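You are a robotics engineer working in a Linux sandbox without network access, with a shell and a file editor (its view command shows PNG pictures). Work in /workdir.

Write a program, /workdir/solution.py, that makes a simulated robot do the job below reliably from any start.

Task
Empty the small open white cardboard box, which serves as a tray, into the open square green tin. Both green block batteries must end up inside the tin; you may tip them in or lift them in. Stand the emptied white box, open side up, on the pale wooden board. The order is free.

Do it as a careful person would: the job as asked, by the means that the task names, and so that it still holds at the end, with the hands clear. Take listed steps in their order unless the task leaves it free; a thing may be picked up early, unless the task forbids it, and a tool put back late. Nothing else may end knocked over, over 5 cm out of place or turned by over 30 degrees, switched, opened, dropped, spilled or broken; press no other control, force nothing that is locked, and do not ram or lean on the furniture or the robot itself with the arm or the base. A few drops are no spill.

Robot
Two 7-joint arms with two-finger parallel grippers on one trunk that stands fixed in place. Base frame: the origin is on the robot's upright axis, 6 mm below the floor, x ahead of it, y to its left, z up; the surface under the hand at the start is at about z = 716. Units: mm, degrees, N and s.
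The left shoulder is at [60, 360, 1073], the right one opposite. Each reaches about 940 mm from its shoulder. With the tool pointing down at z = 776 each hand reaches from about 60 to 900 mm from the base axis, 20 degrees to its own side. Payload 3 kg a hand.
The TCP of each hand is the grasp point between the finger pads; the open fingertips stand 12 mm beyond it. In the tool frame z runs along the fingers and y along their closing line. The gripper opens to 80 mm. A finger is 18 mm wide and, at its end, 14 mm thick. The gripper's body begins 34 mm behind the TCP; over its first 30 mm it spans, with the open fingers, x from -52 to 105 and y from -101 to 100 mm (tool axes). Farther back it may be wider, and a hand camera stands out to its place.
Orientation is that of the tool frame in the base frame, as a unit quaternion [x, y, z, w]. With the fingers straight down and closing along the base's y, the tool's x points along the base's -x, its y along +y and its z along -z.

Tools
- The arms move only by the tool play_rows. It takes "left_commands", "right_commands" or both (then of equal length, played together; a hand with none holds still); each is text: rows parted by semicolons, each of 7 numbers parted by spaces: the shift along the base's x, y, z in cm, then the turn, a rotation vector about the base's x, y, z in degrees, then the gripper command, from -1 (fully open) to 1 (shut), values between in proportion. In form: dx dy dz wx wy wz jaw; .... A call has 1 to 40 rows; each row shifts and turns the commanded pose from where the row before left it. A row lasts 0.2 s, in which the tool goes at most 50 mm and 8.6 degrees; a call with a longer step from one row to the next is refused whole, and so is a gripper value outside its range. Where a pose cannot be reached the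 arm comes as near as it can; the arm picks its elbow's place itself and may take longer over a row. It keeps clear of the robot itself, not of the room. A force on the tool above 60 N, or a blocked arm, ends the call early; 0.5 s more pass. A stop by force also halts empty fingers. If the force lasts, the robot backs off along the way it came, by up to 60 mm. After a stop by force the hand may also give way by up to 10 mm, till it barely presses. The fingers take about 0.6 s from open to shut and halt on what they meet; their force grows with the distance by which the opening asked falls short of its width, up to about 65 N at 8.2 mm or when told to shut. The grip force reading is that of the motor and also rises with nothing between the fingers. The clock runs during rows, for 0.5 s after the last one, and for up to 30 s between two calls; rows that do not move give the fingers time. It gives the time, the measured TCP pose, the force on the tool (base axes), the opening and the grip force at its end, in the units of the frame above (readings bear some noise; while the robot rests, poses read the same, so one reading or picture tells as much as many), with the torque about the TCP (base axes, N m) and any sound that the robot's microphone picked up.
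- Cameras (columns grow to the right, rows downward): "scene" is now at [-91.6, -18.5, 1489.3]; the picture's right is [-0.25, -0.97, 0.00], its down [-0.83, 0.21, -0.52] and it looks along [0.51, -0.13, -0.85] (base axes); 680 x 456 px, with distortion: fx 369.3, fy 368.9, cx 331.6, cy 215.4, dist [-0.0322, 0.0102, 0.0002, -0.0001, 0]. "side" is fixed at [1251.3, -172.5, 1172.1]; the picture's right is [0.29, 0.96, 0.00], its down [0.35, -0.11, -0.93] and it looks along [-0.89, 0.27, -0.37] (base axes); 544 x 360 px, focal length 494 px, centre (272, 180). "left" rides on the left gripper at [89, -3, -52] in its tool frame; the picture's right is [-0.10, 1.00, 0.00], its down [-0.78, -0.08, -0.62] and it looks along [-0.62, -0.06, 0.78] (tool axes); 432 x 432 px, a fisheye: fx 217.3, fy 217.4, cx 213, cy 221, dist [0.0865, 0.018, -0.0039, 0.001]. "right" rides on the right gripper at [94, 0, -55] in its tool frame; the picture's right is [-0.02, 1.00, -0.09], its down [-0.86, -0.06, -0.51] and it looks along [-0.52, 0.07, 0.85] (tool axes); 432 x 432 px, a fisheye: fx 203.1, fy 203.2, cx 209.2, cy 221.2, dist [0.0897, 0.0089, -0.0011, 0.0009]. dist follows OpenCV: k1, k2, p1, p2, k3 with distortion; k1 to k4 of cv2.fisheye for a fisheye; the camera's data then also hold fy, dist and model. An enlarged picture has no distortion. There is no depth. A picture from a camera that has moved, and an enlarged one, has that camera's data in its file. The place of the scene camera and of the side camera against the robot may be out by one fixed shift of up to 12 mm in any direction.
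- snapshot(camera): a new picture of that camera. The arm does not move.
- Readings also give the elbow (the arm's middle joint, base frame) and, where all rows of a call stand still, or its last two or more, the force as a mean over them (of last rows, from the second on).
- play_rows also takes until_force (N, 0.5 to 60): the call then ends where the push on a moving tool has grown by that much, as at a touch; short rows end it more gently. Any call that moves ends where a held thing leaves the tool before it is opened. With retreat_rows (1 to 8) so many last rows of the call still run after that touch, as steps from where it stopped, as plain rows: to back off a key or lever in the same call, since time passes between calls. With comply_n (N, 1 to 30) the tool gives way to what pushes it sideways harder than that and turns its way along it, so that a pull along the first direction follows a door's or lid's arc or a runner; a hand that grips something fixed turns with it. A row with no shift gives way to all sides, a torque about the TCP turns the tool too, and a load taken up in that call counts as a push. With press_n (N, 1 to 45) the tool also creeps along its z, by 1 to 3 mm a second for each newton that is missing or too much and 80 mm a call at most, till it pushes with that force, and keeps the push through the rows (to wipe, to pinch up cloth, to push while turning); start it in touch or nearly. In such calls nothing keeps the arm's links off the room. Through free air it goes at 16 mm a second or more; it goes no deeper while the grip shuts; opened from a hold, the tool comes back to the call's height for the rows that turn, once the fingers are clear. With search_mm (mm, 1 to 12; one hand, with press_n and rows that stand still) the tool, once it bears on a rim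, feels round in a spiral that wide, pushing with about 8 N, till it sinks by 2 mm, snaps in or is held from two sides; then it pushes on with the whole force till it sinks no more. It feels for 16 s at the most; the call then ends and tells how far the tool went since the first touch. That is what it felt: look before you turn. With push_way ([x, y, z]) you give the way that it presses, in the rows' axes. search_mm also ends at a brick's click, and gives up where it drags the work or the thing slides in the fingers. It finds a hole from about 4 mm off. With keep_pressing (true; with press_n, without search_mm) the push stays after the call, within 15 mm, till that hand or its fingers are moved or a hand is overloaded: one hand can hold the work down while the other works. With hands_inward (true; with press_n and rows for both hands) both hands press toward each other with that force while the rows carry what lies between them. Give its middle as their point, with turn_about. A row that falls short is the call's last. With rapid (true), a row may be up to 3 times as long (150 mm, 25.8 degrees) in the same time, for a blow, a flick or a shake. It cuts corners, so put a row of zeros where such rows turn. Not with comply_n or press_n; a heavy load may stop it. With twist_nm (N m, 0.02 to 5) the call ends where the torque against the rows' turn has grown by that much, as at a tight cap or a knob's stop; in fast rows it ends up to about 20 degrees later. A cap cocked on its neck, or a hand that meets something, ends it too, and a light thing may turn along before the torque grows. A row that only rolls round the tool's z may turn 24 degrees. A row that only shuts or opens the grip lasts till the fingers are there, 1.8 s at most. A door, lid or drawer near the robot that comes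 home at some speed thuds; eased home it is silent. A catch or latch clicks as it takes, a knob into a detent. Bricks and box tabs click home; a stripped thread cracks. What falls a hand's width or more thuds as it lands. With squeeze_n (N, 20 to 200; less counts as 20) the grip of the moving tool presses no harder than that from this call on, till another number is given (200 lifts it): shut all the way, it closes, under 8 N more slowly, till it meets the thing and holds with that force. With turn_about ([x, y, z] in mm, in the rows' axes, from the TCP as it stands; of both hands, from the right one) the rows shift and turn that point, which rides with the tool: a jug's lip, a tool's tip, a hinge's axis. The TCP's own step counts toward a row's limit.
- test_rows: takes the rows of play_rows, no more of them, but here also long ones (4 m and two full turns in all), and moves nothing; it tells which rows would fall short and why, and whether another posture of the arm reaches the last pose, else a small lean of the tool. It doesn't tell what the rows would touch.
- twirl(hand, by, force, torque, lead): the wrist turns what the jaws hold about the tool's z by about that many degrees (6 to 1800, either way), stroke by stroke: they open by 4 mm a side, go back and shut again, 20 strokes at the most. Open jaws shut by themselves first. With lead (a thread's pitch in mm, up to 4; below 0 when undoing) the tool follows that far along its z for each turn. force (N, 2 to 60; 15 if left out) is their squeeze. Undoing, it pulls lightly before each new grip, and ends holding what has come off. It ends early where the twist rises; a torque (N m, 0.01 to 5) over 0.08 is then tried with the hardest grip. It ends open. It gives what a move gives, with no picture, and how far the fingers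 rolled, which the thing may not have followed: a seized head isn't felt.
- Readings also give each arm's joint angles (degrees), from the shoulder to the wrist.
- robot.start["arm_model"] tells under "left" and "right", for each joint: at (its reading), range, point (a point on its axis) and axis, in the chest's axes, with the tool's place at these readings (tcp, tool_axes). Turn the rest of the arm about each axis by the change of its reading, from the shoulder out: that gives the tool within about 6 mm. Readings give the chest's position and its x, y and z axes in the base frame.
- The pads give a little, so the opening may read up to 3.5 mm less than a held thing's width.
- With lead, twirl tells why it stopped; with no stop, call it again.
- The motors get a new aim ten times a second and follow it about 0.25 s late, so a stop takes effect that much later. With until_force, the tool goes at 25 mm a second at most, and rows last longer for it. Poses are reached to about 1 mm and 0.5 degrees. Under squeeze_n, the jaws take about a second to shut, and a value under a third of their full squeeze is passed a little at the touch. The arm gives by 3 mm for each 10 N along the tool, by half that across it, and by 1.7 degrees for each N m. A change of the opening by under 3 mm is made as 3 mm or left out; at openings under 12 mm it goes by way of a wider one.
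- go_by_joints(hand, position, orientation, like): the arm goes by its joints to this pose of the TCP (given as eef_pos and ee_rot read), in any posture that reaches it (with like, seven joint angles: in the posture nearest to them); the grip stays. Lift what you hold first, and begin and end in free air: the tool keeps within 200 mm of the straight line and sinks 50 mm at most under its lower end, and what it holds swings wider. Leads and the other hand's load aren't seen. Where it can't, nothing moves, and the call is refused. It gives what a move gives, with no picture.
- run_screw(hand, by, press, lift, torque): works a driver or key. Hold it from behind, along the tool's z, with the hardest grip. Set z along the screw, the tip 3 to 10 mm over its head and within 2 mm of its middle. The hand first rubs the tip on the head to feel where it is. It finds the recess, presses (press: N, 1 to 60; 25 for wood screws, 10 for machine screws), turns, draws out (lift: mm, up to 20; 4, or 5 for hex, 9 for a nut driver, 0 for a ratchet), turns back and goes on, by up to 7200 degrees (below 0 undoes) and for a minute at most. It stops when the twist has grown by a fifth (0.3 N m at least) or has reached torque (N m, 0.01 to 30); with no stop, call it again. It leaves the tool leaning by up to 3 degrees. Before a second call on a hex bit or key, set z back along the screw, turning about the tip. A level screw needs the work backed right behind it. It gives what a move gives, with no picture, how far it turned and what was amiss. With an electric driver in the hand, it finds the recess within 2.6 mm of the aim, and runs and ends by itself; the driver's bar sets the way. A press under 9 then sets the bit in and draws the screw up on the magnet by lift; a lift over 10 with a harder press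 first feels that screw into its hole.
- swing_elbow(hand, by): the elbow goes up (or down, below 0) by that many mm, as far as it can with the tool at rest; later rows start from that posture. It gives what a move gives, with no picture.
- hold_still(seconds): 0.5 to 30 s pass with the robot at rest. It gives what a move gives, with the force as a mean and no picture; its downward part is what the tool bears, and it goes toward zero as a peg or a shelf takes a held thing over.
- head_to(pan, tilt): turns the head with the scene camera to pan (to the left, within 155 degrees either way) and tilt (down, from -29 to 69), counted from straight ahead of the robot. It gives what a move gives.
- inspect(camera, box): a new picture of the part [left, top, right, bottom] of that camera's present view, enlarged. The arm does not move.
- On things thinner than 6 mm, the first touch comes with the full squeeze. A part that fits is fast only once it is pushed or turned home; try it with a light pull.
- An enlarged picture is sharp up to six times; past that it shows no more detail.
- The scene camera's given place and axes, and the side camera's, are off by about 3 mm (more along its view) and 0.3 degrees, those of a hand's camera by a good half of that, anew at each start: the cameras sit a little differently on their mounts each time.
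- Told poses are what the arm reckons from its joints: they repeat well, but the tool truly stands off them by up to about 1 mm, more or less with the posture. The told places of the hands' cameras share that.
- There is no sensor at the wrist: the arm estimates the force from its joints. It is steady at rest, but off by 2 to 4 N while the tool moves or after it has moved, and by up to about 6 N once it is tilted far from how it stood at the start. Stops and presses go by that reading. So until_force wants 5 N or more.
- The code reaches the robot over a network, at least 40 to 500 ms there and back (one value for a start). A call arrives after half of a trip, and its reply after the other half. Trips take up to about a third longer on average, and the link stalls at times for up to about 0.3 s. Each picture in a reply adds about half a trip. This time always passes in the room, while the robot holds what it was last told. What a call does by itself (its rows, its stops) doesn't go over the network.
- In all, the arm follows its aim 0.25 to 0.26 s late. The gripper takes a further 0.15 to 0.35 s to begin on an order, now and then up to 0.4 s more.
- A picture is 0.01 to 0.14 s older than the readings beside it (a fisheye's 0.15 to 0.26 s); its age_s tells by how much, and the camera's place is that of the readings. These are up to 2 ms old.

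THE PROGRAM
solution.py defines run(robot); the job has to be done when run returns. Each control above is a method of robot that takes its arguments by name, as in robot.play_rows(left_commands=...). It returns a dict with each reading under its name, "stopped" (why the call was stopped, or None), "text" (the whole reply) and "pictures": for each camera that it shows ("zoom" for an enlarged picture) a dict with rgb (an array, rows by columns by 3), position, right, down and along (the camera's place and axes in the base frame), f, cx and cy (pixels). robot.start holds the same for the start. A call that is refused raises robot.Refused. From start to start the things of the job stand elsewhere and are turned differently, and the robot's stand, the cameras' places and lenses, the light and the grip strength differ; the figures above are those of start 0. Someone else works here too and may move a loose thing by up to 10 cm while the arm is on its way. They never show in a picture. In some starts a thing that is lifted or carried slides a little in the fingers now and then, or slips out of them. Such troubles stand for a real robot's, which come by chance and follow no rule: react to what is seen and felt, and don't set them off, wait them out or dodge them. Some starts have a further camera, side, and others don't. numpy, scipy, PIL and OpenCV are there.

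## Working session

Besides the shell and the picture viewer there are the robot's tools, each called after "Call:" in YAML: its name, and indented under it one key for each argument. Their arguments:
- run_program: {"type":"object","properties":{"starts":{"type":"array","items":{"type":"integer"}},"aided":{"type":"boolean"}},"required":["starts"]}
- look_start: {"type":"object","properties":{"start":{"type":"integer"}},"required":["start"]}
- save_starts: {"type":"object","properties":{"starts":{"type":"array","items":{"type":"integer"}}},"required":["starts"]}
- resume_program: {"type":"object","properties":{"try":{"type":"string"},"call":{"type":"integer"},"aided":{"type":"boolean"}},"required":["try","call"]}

Start 0 reads:
clock: 0.0
left_eef_pos: [551.3, 375.1, 1016.7]
left_ee_rot: [-0.001, 1.0, 0.0, 0.0]
left_wrist_force: [0.0, 0.0, 0.0]
left_moment: [0.0, 0.0, 0.0]
left_opening: 80.0
left_grasp_force: 0.0
left_joint angles: [-1.7, -5.8, -0.1, 133.9, 0.0, 51.9, -1.6]
left_elbow: [109.9, 362.0, 1395.9]
right_eef_pos: [562.6, -192.3, 999.3]
right_ee_rot: [0.0, 1.0, 0.0, -0.001]
right_wrist_force: [0.0, 0.0, 0.0]
right_moment: [0.0, 0.0, 0.0]
right_opening: 80.0
right_grasp_force: 0.0
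right_joint angles: [13.7, 1.9, 4.8, 127.5, -0.1, 50.7, 18.6]
right_elbow: [147.9, -331.1, 1386.1]
chest position: [-0.1, -0.1, 1073.1]
chest axes: [[1.0, 0.0, 0.0], [0.0, 1.0, 0.0], [0.0, 0.0, 1.0]]
head pan, tilt: [-14.3, 58.4]
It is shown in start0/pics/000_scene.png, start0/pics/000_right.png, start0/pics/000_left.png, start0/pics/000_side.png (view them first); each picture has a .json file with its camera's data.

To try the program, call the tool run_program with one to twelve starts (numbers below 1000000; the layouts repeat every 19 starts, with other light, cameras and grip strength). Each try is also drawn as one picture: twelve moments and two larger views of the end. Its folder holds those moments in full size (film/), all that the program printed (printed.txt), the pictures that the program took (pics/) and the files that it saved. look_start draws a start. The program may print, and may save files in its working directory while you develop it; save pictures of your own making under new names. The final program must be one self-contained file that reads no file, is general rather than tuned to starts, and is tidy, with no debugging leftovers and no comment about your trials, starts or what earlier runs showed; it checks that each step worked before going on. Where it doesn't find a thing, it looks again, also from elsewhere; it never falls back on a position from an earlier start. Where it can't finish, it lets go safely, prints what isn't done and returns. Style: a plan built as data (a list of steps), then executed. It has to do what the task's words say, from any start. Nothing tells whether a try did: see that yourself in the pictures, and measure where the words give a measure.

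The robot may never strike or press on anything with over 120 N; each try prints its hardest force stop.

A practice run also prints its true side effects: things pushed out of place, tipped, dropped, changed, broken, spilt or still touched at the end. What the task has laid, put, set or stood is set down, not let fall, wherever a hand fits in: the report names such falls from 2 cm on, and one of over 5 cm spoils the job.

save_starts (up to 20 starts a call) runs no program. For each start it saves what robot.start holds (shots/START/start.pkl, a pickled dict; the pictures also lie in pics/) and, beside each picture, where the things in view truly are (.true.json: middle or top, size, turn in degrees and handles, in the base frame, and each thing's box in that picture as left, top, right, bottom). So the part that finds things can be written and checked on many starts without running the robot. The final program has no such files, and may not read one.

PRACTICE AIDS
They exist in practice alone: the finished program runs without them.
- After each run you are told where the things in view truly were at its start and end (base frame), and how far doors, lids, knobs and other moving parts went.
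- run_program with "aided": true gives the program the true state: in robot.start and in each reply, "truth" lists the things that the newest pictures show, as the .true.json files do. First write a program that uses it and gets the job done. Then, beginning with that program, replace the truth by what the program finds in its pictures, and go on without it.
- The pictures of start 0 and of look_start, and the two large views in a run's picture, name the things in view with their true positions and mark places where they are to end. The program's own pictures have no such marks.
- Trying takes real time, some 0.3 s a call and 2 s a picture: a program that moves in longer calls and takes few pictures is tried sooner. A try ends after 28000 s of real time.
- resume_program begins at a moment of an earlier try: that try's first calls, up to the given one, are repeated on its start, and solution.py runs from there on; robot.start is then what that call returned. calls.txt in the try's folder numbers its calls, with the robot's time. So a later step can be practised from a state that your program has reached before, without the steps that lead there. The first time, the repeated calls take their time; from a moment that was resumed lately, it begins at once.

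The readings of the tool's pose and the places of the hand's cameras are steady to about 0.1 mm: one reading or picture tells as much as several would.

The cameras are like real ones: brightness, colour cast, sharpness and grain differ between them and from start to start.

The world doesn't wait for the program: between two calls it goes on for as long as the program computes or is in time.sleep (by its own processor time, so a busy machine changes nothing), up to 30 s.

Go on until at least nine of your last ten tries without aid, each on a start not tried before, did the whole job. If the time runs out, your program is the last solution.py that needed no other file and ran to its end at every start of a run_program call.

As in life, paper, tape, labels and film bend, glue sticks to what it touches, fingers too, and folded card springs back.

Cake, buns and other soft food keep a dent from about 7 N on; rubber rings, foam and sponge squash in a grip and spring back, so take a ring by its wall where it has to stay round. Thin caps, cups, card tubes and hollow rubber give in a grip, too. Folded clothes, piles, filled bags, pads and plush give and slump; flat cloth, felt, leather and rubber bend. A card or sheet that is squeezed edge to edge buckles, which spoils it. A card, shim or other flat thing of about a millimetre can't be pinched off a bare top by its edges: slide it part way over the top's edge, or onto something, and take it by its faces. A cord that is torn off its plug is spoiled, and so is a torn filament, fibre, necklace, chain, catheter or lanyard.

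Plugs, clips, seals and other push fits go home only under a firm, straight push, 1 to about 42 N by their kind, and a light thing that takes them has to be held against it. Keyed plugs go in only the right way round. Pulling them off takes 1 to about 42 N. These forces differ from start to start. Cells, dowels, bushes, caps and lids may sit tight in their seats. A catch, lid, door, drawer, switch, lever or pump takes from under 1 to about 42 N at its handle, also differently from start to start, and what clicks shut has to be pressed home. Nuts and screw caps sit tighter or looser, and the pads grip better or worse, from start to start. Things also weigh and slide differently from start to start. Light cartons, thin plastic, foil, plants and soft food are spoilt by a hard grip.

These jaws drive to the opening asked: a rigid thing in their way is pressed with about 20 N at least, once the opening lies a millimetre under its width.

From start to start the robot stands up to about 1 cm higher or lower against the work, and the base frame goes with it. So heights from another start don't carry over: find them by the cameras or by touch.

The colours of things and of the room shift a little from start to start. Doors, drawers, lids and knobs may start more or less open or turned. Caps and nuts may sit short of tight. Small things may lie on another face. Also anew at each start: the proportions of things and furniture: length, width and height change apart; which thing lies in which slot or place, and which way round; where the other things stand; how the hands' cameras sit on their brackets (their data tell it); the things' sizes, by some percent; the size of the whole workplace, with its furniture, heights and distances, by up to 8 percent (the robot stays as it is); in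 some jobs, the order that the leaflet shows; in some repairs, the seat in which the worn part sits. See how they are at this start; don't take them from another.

```bash
cd /workdir; ls -laR . | head -50; cat start0/pics/*.json
```

```text
.:
total 16
drwxr-xr-x  4 agent agent 4096 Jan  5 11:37 .
drwxr-xr-x 22 root  root  4096 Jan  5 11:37 ..
drwxr-xr-x  2 agent agent 4096 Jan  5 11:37 pics
drwxr-xr-x  3 agent agent 4096 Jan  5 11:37 start0

./pics:
total 8
drwxr-xr-x 2 agent agent 4096 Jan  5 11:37 .
drwxr-xr-x 4 agent agent 4096 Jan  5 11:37 ..

./start0:
total 12
drwxr-xr-x 3 agent agent 4096 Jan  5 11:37 .
drwxr-xr-x 4 agent agent 4096 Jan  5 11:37 ..
drwxr-xr-x 2 agent agent 4096 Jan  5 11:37 pics

./start0/pics:
total 1288
drwxr-xr-x 2 agent agent   4096 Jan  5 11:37 .
drwxr-xr-x 3 agent agent   4096 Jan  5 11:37 ..
-rw-r--r-- 1 agent agent    270 Jan  1  1970 000_left.json
-rw-r--r-- 1 agent agent 252264 Jan  1  1970 000_left.png
-rw-r--r-- 1 agent agent    273 Jan  1  1970 000_right.json
-rw-r--r-- 1 agent agent 289185 Jan  1  1970 000_right.png
-rw-r--r-- 1 agent agent    275 Jan  1  1970 000_scene.json
-rw-r--r-- 1 agent agent 417007 Jan  1  1970 000_scene.png
-rw-r--r-- 1 agent agent    197 Jan  1  1970 000_side.json
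-rw-r--r-- 1 agent agent 328099 Jan  1  1970 000_side.png
{"position": [461.9, 372.7, 1068.0], "right": [0.0973, 0.9953, 0.0009], "down": [0.7783, -0.0767, 0.6233], "along": [0.6204, -0.0599, -0.782], "f": 217.3, "cx": 213.0, "cy": 221.0, "fy": 217.4, "dist": [0.0865, 0.018, -0.0039, 0.001], "model": "fisheye", "age_s": 0.238}{"position": [469.0, -192.9, 1053.8], "right": [0.0208, 0.9958, 0.0892], "down": [0.8559, -0.0638, 0.5131], "along": [0.5166, 0.0657, -0.8537], "f": 203.1, "cx": 209.2, "cy": 221.2, "fy": 203.2, "dist": [0.0897, 0.0089, -0.0011, 0.0009], "model": "fisheye", "age_s": 0.227}{"position": [-91.6, -18.5, 1489.3], "right": [-0.2473, -0.969, 0.0], "down": [-0.8254, 0.2106, -0.5238], "along": [0.5075, -0.1295, -0.8519], "f": 369.3, "cx": 331.6, "cy": 215.4, "fy": 368.9, "dist": [-0.0322, 0.0102, 0.0002, -0.0001, 0], "model": "radial", "age_s": 0.118}{"position": [1251.3, -172.5, 1172.1], "right": [0.2896, 0.9571, 0.0], "down": [0.3523, -0.1066, -0.9298], "along": [-0.8899, 0.2693, -0.3681], "f": 494.5, "cx": 272.0, "cy": 180.0, "age_s": 0.097}
```

View /workdir/start0/pics/000_scene.png

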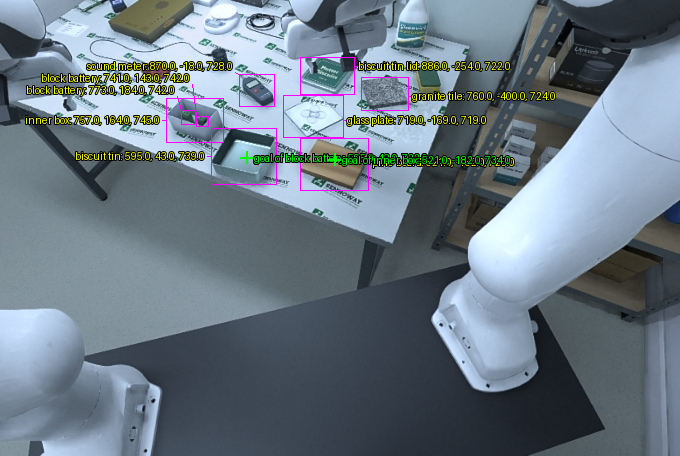

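View /workdir/start0/pics/000_right.png

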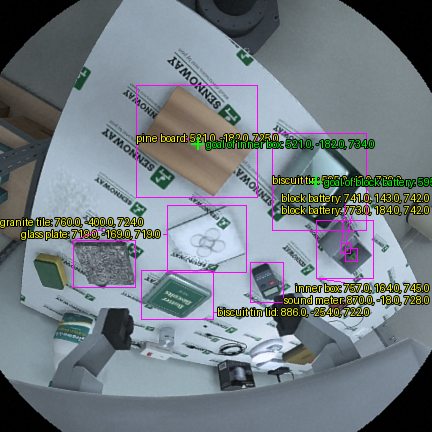

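View /workdir/start0/pics/000_left.png

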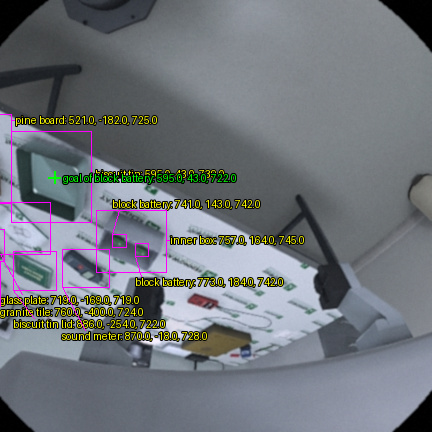

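View /workdir/start0/pics/000_side.png

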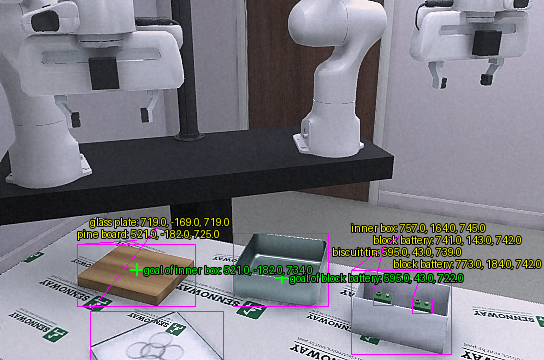

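Call:
save_starts:
  starts: [0,1,2,3,4,5,6,7,8,9,10,11,12,13,14,15,16,17,18]

```text
shots/0: start.pkl, pics/000_scene.true.json, pics/000_right.true.json, pics/000_left.true.json, pics/000_side.true.json
shots/1: start.pkl, pics/000_scene.true.json, pics/000_right.true.json, pics/000_left.true.json, pics/000_side.true.json
shots/2: start.pkl, pics/000_scene.true.json, pics/000_right.true.json, pics/000_left.true.json, pics/000_side.true.json
shots/3: start.pkl, pics/000_scene.true.json, pics/000_right.true.json, pics/000_left.true.json, pics/000_side.true.json
shots/4: start.pkl, pics/000_scene.true.json, pics/000_right.true.json, pics/000_left.true.json, pics/000_side.true.json
shots/5: start.pkl, pics/000_scene.true.json, pics/000_right.true.json, pics/000_left.true.json, pics/000_side.true.json
shots/6: start.pkl, pics/000_scene.true.json, pics/000_right.true.json, pics/000_left.true.json, pics/000_side.true.json
shots/7: start.pkl, pics/000_scene.true.json, pics/000_right.true.json, pics/000_left.true.json, pics/000_side.true.json
shots/8: start.pkl, pics/000_scene.true.json, pics/000_right.true.json, pics/000_left.true.json, pics/000_side.true.json
shots/9: start.pkl, pics/000_scene.true.json, pics/000_right.true.json, pics/000_left.true.json, pics/000_side.true.json
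shots/10: start.pkl, pics/000_scene.true.json, pics/000_right.true.json, pics/000_left.true.json, pics/000_side.true.json
shots/11: start.pkl, pics/000_scene.true.json, pics/000_right.true.json, pics/000_left.true.json, pics/000_side.true.json
shots/12: start.pkl, pics/000_scene.true.json, pics/000_right.true.json, pics/000_left.true.json, pics/000_side.true.json
shots/13: start.pkl, pics/000_scene.true.json, pics/000_right.true.json, pics/000_left.true.json, pics/000_side.true.json
shots/14: start.pkl, pics/000_scene.true.json, pics/000_right.true.json, pics/000_left.true.json, pics/000_side.true.json
shots/15: start.pkl, pics/000_scene.true.json, pics/000_right.true.json, pics/000_left.true.json, pics/000_side.true.json
shots/16: start.pkl, pics/000_scene.true.json, pics/000_right.true.json, pics/000_left.true.json, pics/000_side.true.json
shots/17: start.pkl, pics/000_scene.true.json, pics/000_right.true.json, pics/000_left.true.json, pics/000_side.true.json
shots/18: start.pkl, pics/000_scene.true.json, pics/000_right.true.json, pics/000_left.true.json, pics/000_side.true.json
```

```bash
cd /workdir; ls shots/0 shots/0/pics; cat shots/0/pics/000_scene.true.json; echo; python3 -c "
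import pickle
d=pickle.load(open('shots/0/start.pkl','rb'))
for k,v in d.items():
    if k=='pictures':
        for c,p in v.items(): print(c,{a:(b if a!='rgb' else b.shape) for a,b in p.items()})
    else: print(k,repr(v))
"; nproc; python3 -c "import cv2,scipy,numpy,sys;print(cv2.__version__,scipy.__version__,numpy.__version__,sys.version)"; pip list 2>/dev/null
```

```text
shots/0:
pics
start.pkl

shots/0/pics:
000_left.json
000_left.png
000_left.true.json
000_right.json
000_right.png
000_right.true.json
000_scene.json
000_scene.png
000_scene.true.json
000_side.json
000_side.png
000_side.true.json
{"time_s": 0.0, "things": [{"name": "block battery", "centre": [773.0, 184.0, 742.0], "size": [25.0, 16.0, 45.0], "yaw": -128.0, "tilt": 0, "foot_top_z": [719.0, 765.0], "box": [181, 110, 195, 124]}, {"name": "biscuit tin", "centre": [595.0, 43.0, 739.0], "size": [131.0, 131.0, 46.0], "yaw": -121.0, "tilt": 0, "foot_top_z": [716.0, 761.0], "box": [211, 128, 276, 184]}, {"name": "block battery", "centre": [741.0, 143.0, 742.0], "size": [25.0, 16.0, 45.0], "yaw": -128.0, "tilt": 0, "foot_top_z": [719.0, 765.0], "box": [196, 116, 208, 126]}, {"name": "inner box", "centre": [757.0, 164.0, 745.0], "size": [121.0, 75.0, 59.0], "yaw": -128.0, "tilt": 0, "foot_top_z": [716.0, 775.0], "box": [166, 98, 223, 142]}, {"name": "pine board top", "top": [521.0, -182.0, 734.0], "size": [103.0, 140.0], "yaw": -38.0}, {"name": "pine board", "centre": [521.0, -182.0, 725.0], "size": [112.0, 149.0, 19.0], "yaw": -38.0, "tilt": 0, "foot_top_z": [716.0, 734.0], "box": [300, 138, 368, 190]}, {"name": "glass plate", "centre": [719.0, -169.0, 719.0], "size": [127.0, 127.0, 7.0], "yaw": -159.0, "tilt": 0, "foot_top_z": [716.0, 723.0], "box": [283, 95, 343, 137]}, {"name": "granite tile", "centre": [760.0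, -400.0, 724.0], "size": [115.0, 115.0, 16.0], "yaw": -93.0, "tilt": 0, "foot_top_z": [716.0, 732.0], "box": [361, 77, 408, 110]}, {"name": "biscuit tin lid", "centre": [886.0, -254.0, 722.0], "size": [136.0, 136.0, 12.0], "yaw": -132.0, "tilt": 0, "foot_top_z": [716.0, 728.0], "box": [300, 57, 354, 94]}, {"name": "sound meter", "centre": [870.0, -18.0, 728.0], "size": [52.0, 151.0, 25.0], "yaw": -64.0, "tilt": 0, "foot_top_z": [716.0, 741.0], "box": [239, 74, 274, 106]}]}
stopped None
text 'clock: 0.0\nleft_eef_pos: [551.3, 375.1, 1016.7]\nleft_ee_rot: [-0.001, 1.0, 0.0, 0.0]\nleft_wrist_force: [0.0, 0.0, 0.0]\nleft_moment: [0.0, 0.0, 0.0]\nleft_opening: 80.0\nleft_grasp_force: 0.0\nleft_joint angles: [-1.7, -5.8, -0.1, 133.9, 0.0, 51.9, -1.6]\nleft_elbow: [109.9, 362.0, 1395.9]\nright_eef_pos: [562.6, -192.3, 999.3]\nright_ee_rot: [0.0, 1.0, 0.0, -0.001]\nright_wrist_force: [0.0, 0.0, 0.0]\nright_moment: [0.0, 0.0, 0.0]\nright_opening: 80.0\nright_grasp_force: 0.0\nright_joint angles: [13.7, 1.9, 4.8, 127.5, -0.1, 50.7, 18.6]\nright_elbow: [147.9, -331.1, 1386.1]\nchest position: [-0.1, -0.1, 1073.1]\nchest axes: [[1.0, 0.0, 0.0], [0.0, 1.0, 0.0], [0.0, 0.0, 1.0]]\nhead pan, tilt: [-14.3, 58.4]'
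clock 0.0
left_eef_pos [551.3, 375.1, 1016.7]
left_ee_rot [-0.001, 1.0, 0.0, 0.0]
left_wrist_force [0.0, 0.0, 0.0]
left_moment [0.0, 0.0, 0.0]
left_opening 80.0
left_grasp_force 0.0
left_joint angles [-1.7, -5.8, -0.1, 133.9, 0.0, 51.9, -1.6]
left_elbow [109.9, 362.0, 1395.9]
right_eef_pos [562.6, -192.3, 999.3]
right_ee_rot [0.0, 1.0, 0.0, -0.001]
right_wrist_force [0.0, 0.0, 0.0]
right_moment [0.0, 0.0, 0.0]
right_opening 80.0
right_grasp_force 0.0
right_joint angles [13.7, 1.9, 4.8, 127.5, -0.1, 50.7, 18.6]
right_elbow [147.9, -331.1, 1386.1]
chest position [-0.1, -0.1, 1073.1]
chest axes [[1.0, 0.0, 0.0], [0.0, 1.0, 0.0], [0.0, 0.0, 1.0]]
head pan, tilt [-14.3, 58.4]
scene {'position': array([ -91.6,  -18.5, 1489.3]), 'right': array([-0.2473, -0.969 ,  0.    ]), 'down': array([-0.8254,  0.2106, -0.5238]), 'along': array([ 0.5075, -0.1295, -0.8519]), 'f': 369.3, 'cx': 331.6, 'cy': 215.4, 'fy': 368.9, 'dist': array([-0.0322,  0.0102,  0.0002, -0.0001,  0.    ]), 'model': 'radial', 'age_s': 0.118, 'rgb': (456, 680, 3)}
right {'position': array([ 469. , -192.9, 1053.8]), 'right': array([0.0208, 0.9958, 0.0892]), 'down': array([ 0.8559, -0.0638,  0.5131]), 'along': array([ 0.5166,  0.0657, -0.8537]), 'f': 203.1, 'cx': 209.2, 'cy': 221.2, 'fy': 203.2, 'dist': array([ 0.0897,  0.0089, -0.0011,  0.0009]), 'model': 'fisheye', 'age_s': 0.227, 'rgb': (432, 432, 3)}
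left {'position': array([ 461.9,  372.7, 1068. ]), 'right': array([9.730e-02, 9.953e-01, 9.000e-04]), 'down': array([ 0.7783, -0.0767,  0.6233]), 'along': array([ 0.6204, -0.0599, -0.782 ]), 'f': 217.3, 'cx': 213.0, 'cy': 221.0, 'fy': 217.4, 'dist': array([ 0.0865,  0.018 , -0.0039,  0.001 ]), 'model': 'fisheye', 'age_s': 0.238, 'rgb': (432, 432, 3)}
side {'position': array([1251.3, -172.5, 1172.1]), 'right': array([0.2896, 0.9571, 0.    ]), 'down': array([ 0.3523, -0.1066, -0.9298]), 'along': array([-0.8899,  0.2693, -0.3681]), 'f': 494.5, 'cx': 272.0, 'cy': 180.0, 'age_s': 0.097, 'rgb': (360, 544, 3)}
arm_model {'left': {'at': [-1.67, -5.77, -0.08, 133.87, -0.02, 51.87, -1.64], 'range': [[-164.0, 164.0], [-99.0, 99.0], [-164.0, 164.0], [6.0, 174.0], [-164.0, 164.0], [-33.0, 179.0], [-209.0, 119.0]], 'point': [[60.0, 360.0, 0.0], [60.0, 360.0, 0.0], [28.2, 359.1, 314.4], [110.3, 361.6, 322.7], [463.2, 372.3, 150.7], [463.2, 372.3, 150.7], [551.2, 375.0, 43.7]], 'axis': [[0.0, 0.0, -1.0], [-0.0291, 0.9996, 0.0], [0.1006, 0.0029, -0.9949], [-0.0305, 0.9995, -0.0001], [-0.7866, -0.0239, 0.6171], [-0.0303, 0.9995, 0.0001], [-0.0004, -0.0001, 1.0]], 'slides': [False, False, False, False, False, False, False], 'tcp': [551.2, 375.0, -56.3], 'tool_axes': [[-1.0, -0.0017, -0.0004], [-0.0017, 1.0, 0.0001], [0.0004, 0.0001, -1.0]]}, 'right': {'at': [13.68, 1.86, 4.77, 127.49, -0.15, 50.7, 18.56], 'range': [[-164.0, 164.0], [-99.0, 99.0], [-164.0, 164.0], [6.0, 174.0], [-164.0, 164.0], [-33.0, 179.0], [-209.0, 119.0]], 'point': [[60.0, -360.0, 0.0], [60.0, -360.0, 0.0], [70.0, -357.6, 315.8], [148.2, -331.5, 313.2], [479.4, -220.5, 133.5], [479.4, -220.5, 133.5], [562.7, -192.5, 26.4]], 'axis': [[0.0, 0.0, 1.0], [-0.2365, 0.9716, 0.0], [0.0316, 0.0077, 0.9995], [-0.3164, 0.9486, 0.0027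], [0.733, 0.2463, -0.6341], [-0.318, 0.9481, 0.0007], [-0.0011, 0.0003, -1.0]], 'slides': [False, False, False, False, False, False, False], 'tcp': [562.6, -192.5, -73.6], 'tool_axes': [[-1.0, 0.0003, 0.0011], [0.0003, 1.0, 0.0003], [-0.0011, 0.0003, -1.0]]}}
2
4.12.0 1.16.1 2.3.5 3.13.15 (main, Aug  5 2026, 12:25:43) [GCC 15.3.0]
```

```bash
cd /workdir; cat > dev_common.py <<'E'
import json,pickle,glob,numpy as np
def truth(s):
    T={}
    for f in sorted(glob.glob(f'/workdir/shots/{s}/pics/*.true.json')):
        for t in json.load(open(f))['things']:
            key=(t['name'],tuple(t.get('centre',t.get('top'))))
            T[key]=t
    return list(T.values())
def start(s): return pickle.load(open(f'/workdir/shots/{s}/start.pkl','rb'))
E
python3 -c "
from dev_common import *
for s in range(19):
    d=start(s)
    print('---',s,d['left_eef_pos'],d['right_eef_pos'],d['head pan, tilt'],d['pictures']['scene']['position'],d['pictures']['scene']['f'],d['pictures']['scene']['rgb'].shape,d['chest position'],d['arm_model']['left']['point'][0])
    for t in sorted(truth(s),key=lambda t:t['name']):
        if t['name'] in('block battery','inner box','biscuit tin','pine board'):
            print('   ',t['name'],t.get('centre'),t['size'],t['yaw'],t.get('tilt'),t.get('foot_top_z'))
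    print('    others',[t['name'] for t in truth(s) if t['name'] not in('block battery','inner box','biscuit tin','pine board')])
"
python3 -c "
import cv2,numpy as np
from dev_common import *
for k in range(4):
    ims=[start(s)['pictures']['scene']['rgb'][:,:,::-1].copy() for s in range(k*6,min(19,k*6+6))]
    ims=[cv2.resize(i,(680,456)) for i in ims]
    for j,i in enumerate(ims): cv2.putText(i,str(k*6+j),(5,440),0,1,(0,0,255),2)
    while len(ims)<6: ims.append(ims[0]*0)
    cv2.imwrite(f'pics/m{k}.png',np.vstack([np.hstack(ims[i:i+2]) for i in (0,2,4)]))
"
```

```text
--- 0 [551.3, 375.1, 1016.7] [562.6, -192.3, 999.3] [-14.3, 58.4] [ -91.6  -18.5 1489.3] 369.3 (456, 680, 3) [-0.1, -0.1, 1073.1] [60.0, 360.0, 0.0]
    biscuit tin [595.0, 43.0, 739.0] [131.0, 131.0, 46.0] -121.0 0 [716.0, 761.0]
    block battery [773.0, 184.0, 742.0] [25.0, 16.0, 45.0] -128.0 0 [719.0, 765.0]
    block battery [741.0, 143.0, 742.0] [25.0, 16.0, 45.0] -128.0 0 [719.0, 765.0]
    inner box [757.0, 164.0, 745.0] [121.0, 75.0, 59.0] -128.0 0 [716.0, 775.0]
    pine board [521.0, -182.0, 725.0] [112.0, 149.0, 19.0] -38.0 0 [716.0, 734.0]
    others ['pine board top', 'glass plate', 'granite tile', 'biscuit tin lid', 'sound meter']
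--- 1 [447.5, 252.0, 1109.4] [573.2, -164.4, 1153.7] [10.6, 43.2] [ -74.1   16.8 1511.4] 301.6 (456, 680, 3) [-0.2, 0.1, 1073.1] [60.0, 360.0, 0.0]
    biscuit tin [597.0, 10.0, 839.0] [139.0, 139.0, 59.0] 43.0 0 [809.0, 869.0]
    block battery [763.0, 159.0, 839.0] [28.0, 19.0, 51.0] -135.0 0 [813.0, 865.0]
    block battery [721.0, 117.0, 839.0] [28.0, 19.0, 51.0] -135.0 0 [813.0, 865.0]
    inner box [742.0, 138.0, 843.0] [138.0, 85.0, 67.0] -135.0 0 [809.0, 876.0]
    pine board [405.0, -207.0, 820.0] [127.0, 170.0, 21.0] -32.0 0 [809.0, 830.0]
    others ['pine board top', 'glass plate', 'sound meter']
--- 2 [482.8, 240.4, 973.5] [654.3, -184.6, 1022.2] [-17.9, 52.9] [ -86.4  -25.1 1496.8] 293.3 (456, 680, 3) [-0.0, 0.1, 1073.0] [60.0, 360.0, 0.0]
    biscuit tin [554.0, -6.0, 732.0] [120.0, 120.0, 52.0] -31.0 0 [706.0, 758.0]
    block battery [807.0, 170.0, 733.0] [25.0, 16.0, 45.0] -130.0 0 [710.0, 756.0]
    block battery [773.0, 129.0, 733.0] [25.0, 16.0, 45.0] -130.0 0 [710.0, 756.0]
    inner box [790.0, 149.0, 736.0] [122.0, 75.0, 59.0] -130.0 0 [706.0, 766.0]
    pine board [537.0, -200.0, 716.0] [113.0, 150.0, 19.0] -35.0 0 [706.0, 725.0]
    others ['pine board top', 'glass plate', 'biscuit tin lid', 'granite tile', 'sound meter']
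--- 3 [424.3, 304.0, 1087.0] [575.7, -85.5, 1179.1] [0.9, 43.7] [-7.3000e+01  1.5000e+00  1.5106e+03] 332.1 (456, 680, 3) [0.0, -0.1, 1073.0] [60.0, 360.0, 0.0]
    biscuit tin [652.0, 122.0, 830.0] [140.0, 140.0, 59.0] 45.0 0 [801.0, 860.0]
    block battery [806.0, 243.0, 830.0] [28.0, 18.0, 51.0] -131.0 0 [805.0, 856.0]
    block battery [767.0, 199.0, 830.0] [28.0, 18.0, 51.0] -131.0 0 [805.0, 856.0]
    inner box [787.0, 221.0, 834.0] [136.0, 84.0, 66.0] -131.0 0 [801.0, 867.0]
    pine board [481.0, -159.0, 811.0] [125.0, 167.0, 21.0] -42.0 0 [801.0, 822.0]
    others ['pine board top', 'glass plate']
--- 4 [599.5, 246.6, 1014.3] [620.4, -230.3, 1028.1] [-2.2, 43.5] [ -72.9   -3.6 1510.9] 345.1 (456, 680, 3) [-0.1, -0.1, 1073.0] [60.0, 360.0, 0.0]
    biscuit tin [583.0, -26.0, 753.0] [120.0, 120.0, 47.0] 0.0 0 [729.0, 776.0]
    block battery [793.0, 61.0, 756.0] [25.0, 17.0, 46.0] -141.0 0 [733.0, 779.0]
    block battery [751.0, 28.0, 756.0] [25.0, 17.0, 46.0] -141.0 0 [733.0, 779.0]
    inner box [772.0, 44.0, 759.0] [124.0, 77.0, 60.0] -141.0 0 [729.0, 790.0]
    pine board [449.0, -238.0, 739.0] [115.0, 153.0, 19.0] -35.0 0 [729.0, 748.0]
    others ['pine board top', 'glass plate', 'biscuit tin lid', 'sound meter hold button', 'sound meter power button', 'sound meter', 'granite tile']
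--- 5 [509.2, 251.9, 1129.8] [510.3, -173.3, 1147.2] [-10.7, 51.8] [ -82.8  -15.5 1498.3] 327.4 (456, 680, 3) [0.0, -0.1, 1072.8] [60.0, 360.0, 0.0]
    biscuit tin [551.0, 9.0, 840.0] [157.0, 157.0, 57.0] 131.0 0 [811.0, 868.0]
    block battery [835.0, 217.0, 842.0] [29.0, 19.0, 52.0] -129.0 0 [815.0, 868.0]
    block battery [797.0, 170.0, 842.0] [29.0, 19.0, 52.0] -129.0 0 [815.0, 868.0]
    inner box [816.0, 193.0, 845.0] [140.0, 86.0, 68.0] -129.0 0 [811.0, 879.0]
    pine board [515.0, -198.0, 822.0] [130.0, 173.0, 22.0] -24.0 0 [811.0, 833.0]
    others ['pine board top']
--- 6 [520.8, 268.8, 1053.6] [537.8, -227.9, 1106.0] [9.2, 43.8] [ -74.3   14.6 1510.4] 315.9 (456, 680, 3) [0.1, -0.1, 1073.0] [60.0, 360.0, 0.0]
    biscuit tin [729.0, -55.0, 769.0] [127.0, 127.0, 53.0] -139.0 0 [742.0, 795.0]
    block battery [849.0, 133.0, 769.0] [26.0, 17.0, 47.0] -134.0 0 [746.0, 793.0]
    block battery [811.0, 94.0, 769.0] [26.0, 17.0, 47.0] -134.0 0 [746.0, 793.0]
    inner box [830.0, 113.0, 773.0] [126.0, 78.0, 61.0] -134.0 0 [742.0, 803.0]
    pine board [541.0, -227.0, 752.0] [116.0, 155.0, 19.0] -54.0 0 [742.0, 761.0]
    others ['pine board top', 'glass plate']
--- 7 [571.5, 318.5, 1014.4] [637.3, -240.3, 1010.9] [-10.5, 49.6] [ -80.2  -15.5 1501.6] 303.3 (456, 680, 3) [0.1, 0.0, 1073.0] [60.0, 360.0, 0.0]
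    biscuit tin [581.0, -45.0, 728.0] [124.0, 124.0, 52.0] -136.0 0 [702.0, 754.0]
    block battery [756.0, 152.0, 728.0] [25.0, 16.0, 45.0] -132.0 0 [706.0, 751.0]
    block battery [721.0, 113.0, 728.0] [25.0, 16.0, 45.0] -132.0 0 [706.0, 751.0]
    inner box [739.0, 132.0, 731.0] [121.0, 75.0, 59.0] -132.0 0 [702.0, 761.0]
    pine board [459.0, -186.0, 711.0] [112.0, 149.0, 19.0] -37.0 0 [702.0, 721.0]
    others ['pine board top', 'glass plate', 'biscuit tin lid', 'granite tile', 'sound meter hold button', 'sound meter power button', 'sound meter', 'spray bottle trigger']
--- 8 [616.3, 319.5, 1020.5] [600.8, -245.3, 1069.4] [-12.6, 57.5] [ -89.9  -16.6 1490.4] 386.0 (456, 680, 3) [0.1, -0.1, 1073.1] [60.0, 360.0, 0.0]
    biscuit tin [588.0, 7.0, 731.0] [137.0, 137.0, 50.0] -95.0 0 [706.0, 756.0]
    block battery [753.0, 156.0, 733.0] [25.0, 16.0, 46.0] -135.0 0 [710.0, 755.0]
    block battery [716.0, 119.0, 733.0] [25.0, 16.0, 46.0] -135.0 0 [710.0, 755.0]
    inner box [734.0, 137.0, 736.0] [122.0, 75.0, 59.0] -135.0 0 [706.0, 765.0]
    pine board [435.0, -191.0, 715.0] [113.0, 150.0, 19.0] -45.0 0 [706.0, 725.0]
    others ['pine board top', 'spray bottle trigger', 'glass plate', 'granite tile', 'biscuit tin lid', 'sound meter hold button', 'sound meter', 'sound meter power button']
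--- 9 [605.0, 238.1, 1138.6] [654.8, -241.4, 1120.9] [-24.4, 45.9] [ -83.   -36.7 1507.1] 381.5 (456, 680, 3) [-0.2, 0.0, 1072.9] [60.0, 360.0, 0.0]
    biscuit tin [542.0, -62.0, 835.0] [135.0, 135.0, 52.0] -144.0 0 [809.0, 861.0]
    block battery [852.0, 80.0, 839.0] [28.0, 19.0, 52.0] -140.0 0 [813.0, 865.0]
    block battery [806.0, 42.0, 839.0] [28.0, 19.0, 52.0] -140.0 0 [813.0, 865.0]
    inner box [829.0, 61.0, 843.0] [139.0, 86.0, 67.0] -140.0 0 [809.0, 876.0]
    pine board [467.0, -285.0, 820.0] [128.0, 171.0, 21.0] -68.0 0 [809.0, 830.0]
    others ['pine board top', 'glass plate', 'biscuit tin lid', 'sound meter']
--- 10 [551.5, 223.9, 1075.9] [498.4, -162.8, 1106.5] [-4.4, 42.1] [ -71.9   -7.2 1513.2] 334.6 (456, 680, 3) [-0.1, 0.0, 1072.9] [60.0, 360.0, 0.0]
    biscuit tin [565.0, 10.0, 830.0] [136.0, 136.0, 59.0] 63.0 0 [801.0, 859.0]
    block battery [798.0, 152.0, 830.0] [28.0, 18.0, 51.0] -134.0 0 [805.0, 856.0]
    block battery [757.0, 110.0, 830.0] [28.0, 18.0, 51.0] -134.0 0 [805.0, 856.0]
    inner box [778.0, 131.0, 834.0] [136.0, 84.0, 66.0] -134.0 0 [801.0, 867.0]
    pine board [457.0, -223.0, 811.0] [126.0, 168.0, 21.0] -60.0 0 [801.0, 822.0]
    others ['pine board top', 'glass plate', 'sound meter hold button']
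--- 11 [527.1, 204.7, 994.5] [578.0, -242.1, 1073.6] [-17.2, 47.3] [ -80.4  -25.9 1505. ] 319.0 (456, 680, 3) [-0.1, 0.1, 1073.2] [60.0, 360.0, 0.0]
    biscuit tin [693.0, -82.0, 730.0] [124.0, 124.0, 49.0] -52.0 0 [706.0, 754.0]
    block battery [792.0, 65.0, 732.0] [25.0, 16.0, 46.0] -140.0 0 [710.0, 755.0]
    block battery [752.0, 31.0, 732.0] [25.0, 16.0, 46.0] -140.0 0 [710.0, 755.0]
    inner box [772.0, 48.0, 735.0] [122.0, 75.0, 59.0] -140.0 0 [706.0, 765.0]
    pine board [469.0, -241.0, 715.0] [113.0, 150.0, 19.0] -45.0 0 [706.0, 725.0]
    others ['pine board top', 'glass plate', 'sound meter hold button', 'sound meter power button', 'biscuit tin lid']
--- 12 [535.5, 341.4, 1088.1] [600.2, -102.5, 1091.1] [-12.9, 41.6] [ -73.5  -20.7 1514. ] 332.0 (456, 680, 3) [0.1, -0.1, 1073.0] [60.0, 360.0, 0.0]
    biscuit tin [636.0, -7.0, 821.0] [145.0, 145.0, 51.0] -37.0 0 [796.0, 846.0]
    block battery [827.0, 249.0, 825.0] [28.0, 18.0, 51.0] -129.0 0 [800.0, 851.0]
    block battery [790.0, 203.0, 825.0] [28.0, 18.0, 51.0] -129.0 0 [800.0, 851.0]
    inner box [809.0, 226.0, 829.0] [137.0, 84.0, 66.0] -129.0 0 [796.0, 862.0]
    pine board [527.0, -173.0, 806.0] [126.0, 168.0, 21.0] -46.0 0 [796.0, 817.0]
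    others ['pine board top', 'glass plate', 'sound meter']
--- 13 [647.8, 224.2, 992.9] [551.2, -189.8, 1000.4] [-21.7, 49.5] [ -84.8  -31.6 1501.7] 266.4 (456, 680, 3) [-0.1, 0.1, 1073.0] [60.0, 360.0, 0.0]
    biscuit tin [562.0, -33.0, 734.0] [123.0, 123.0, 53.0] -66.0 0 [707.0, 760.0]
    block battery [794.0, 109.0, 734.0] [25.0, 16.0, 45.0] -139.0 0 [711.0, 757.0]
    block battery [754.0, 75.0, 734.0] [25.0, 16.0, 45.0] -139.0 0 [711.0, 757.0]
    inner box [774.0, 92.0, 737.0] [122.0, 75.0, 59.0] -139.0 0 [707.0, 766.0]
    pine board [470.0, -215.0, 717.0] [112.0, 150.0, 19.0] -56.0 0 [707.0, 726.0]
    others ['pine board top', 'glass plate', 'biscuit tin lid', 'granite tile']
--- 14 [467.0, 243.3, 1144.8] [534.4, -133.4, 1122.9] [-13.6, 44.9] [ -76.6  -21.1 1508.8] 349.7 (456, 680, 3) [0.3, -0.1, 1073.0] [60.0, 360.0, 0.0]
    biscuit tin [646.0, -72.0, 850.0] [135.0, 135.0, 58.0] 53.0 0 [821.0, 879.0]
    block battery [823.0, 191.0, 851.0] [28.0, 19.0, 52.0] -130.0 0 [825.0, 877.0]
    block battery [785.0, 144.0, 851.0] [28.0, 19.0, 52.0] -130.0 0 [825.0, 877.0]
    inner box [804.0, 168.0, 855.0] [139.0, 86.0, 68.0] -130.0 0 [821.0, 888.0]
    pine board [515.0, -225.0, 832.0] [129.0, 172.0, 21.0] -34.0 0 [821.0, 842.0]
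    others ['pine board top', 'glass plate']
--- 15 [538.3, 167.0, 1011.3] [556.6, -231.4, 997.4] [-21.1, 60.6] [ -97.   -25.9 1486.4] 323.8 (456, 680, 3) [0.2, 0.2, 1073.0] [60.0, 360.0, 0.0]
    biscuit tin [628.0, -51.0, 725.0] [123.0, 123.0, 50.0] 172.0 0 [700.0, 750.0]
    block battery [784.0, 70.0, 726.0] [25.0, 16.0, 45.0] -141.0 0 [703.0, 749.0]
    block battery [744.0, 37.0, 726.0] [25.0, 16.0, 45.0] -141.0 0 [703.0, 749.0]
    inner box [764.0, 53.0, 729.0] [121.0, 75.0, 59.0] -141.0 0 [700.0, 758.0]
    pine board [454.0, -233.0, 709.0] [112.0, 149.0, 19.0] -33.0 0 [700.0, 718.0]
    others ['pine board top', 'glass plate', 'granite tile', 'biscuit tin lid', 'spray bottle trigger', 'sound meter']
--- 16 [540.0, 268.2, 1080.4] [557.9, -213.2, 1154.5] [1.4, 46.3] [ -75.5    2.3 1506.5] 362.8 (456, 680, 3) [0.1, -0.1, 1073.1] [60.0, 360.0, 0.0]
    biscuit tin [637.0, 7.0, 837.0] [132.0, 132.0, 55.0] 65.0 0 [810.0, 865.0]
    block battery [787.0, 177.0, 840.0] [28.0, 18.0, 51.0] -135.0 0 [814.0, 865.0]
    block battery [745.0, 135.0, 840.0] [28.0, 18.0, 51.0] -135.0 0 [814.0, 865.0]
    inner box [766.0, 156.0, 843.0] [137.0, 84.0, 66.0] -135.0 0 [810.0, 876.0]
    pine board [429.0, -213.0, 820.0] [127.0, 169.0, 21.0] -46.0 0 [810.0, 831.0]
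    others ['pine board top', 'glass plate']
--- 17 [622.7, 228.1, 1055.3] [517.4, -341.9, 1063.2] [-12.4, 58.1] [ -90.6  -16.2 1489.7] 296.6 (456, 680, 3) [-0.0, -0.2, 1073.0] [60.0, 360.0, 0.0]
    biscuit tin [591.0, -91.0, 729.0] [119.0, 119.0, 46.0] -47.0 0 [706.0, 752.0]
    block battery [799.0, 25.0, 732.0] [25.0, 16.0, 45.0] -141.0 0 [709.0, 755.0]
    block battery [758.0, -8.0, 732.0] [25.0, 16.0, 45.0] -141.0 0 [709.0, 755.0]
    inner box [778.0, 9.0, 735.0] [122.0, 75.0, 59.0] -141.0 0 [706.0, 765.0]
    pine board [469.0, -282.0, 715.0] [112.0, 150.0, 19.0] -63.0 0 [706.0, 724.0]
    others ['pine board top', 'glass plate']
--- 18 [569.3, 121.6, 1036.9] [517.5, -249.0, 1070.5] [-15.5, 52.1] [ -84.6  -22.  1497.9] 359.9 (456, 680, 3) [0.1, -0.0, 1072.9] [60.0, 360.0, 0.0]
    biscuit tin [629.0, -78.0, 747.0] [133.0, 133.0, 46.0] -166.0 0 [723.0, 770.0]
    block battery [803.0, 10.0, 750.0] [25.0, 17.0, 46.0] -142.0 0 [727.0, 773.0]
    block battery [761.0, -23.0, 750.0] [25.0, 17.0, 46.0] -142.0 0 [727.0, 773.0]
    inner box [782.0, -7.0, 753.0] [123.0, 76.0, 60.0] -142.0 0 [723.0, 783.0]
    pine board [444.0, -277.0, 733.0] [114.0, 152.0, 19.0] -59.0 0 [723.0, 742.0]
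    others ['pine board top', 'glass plate', 'sound meter hold button', 'sound meter power button']
```

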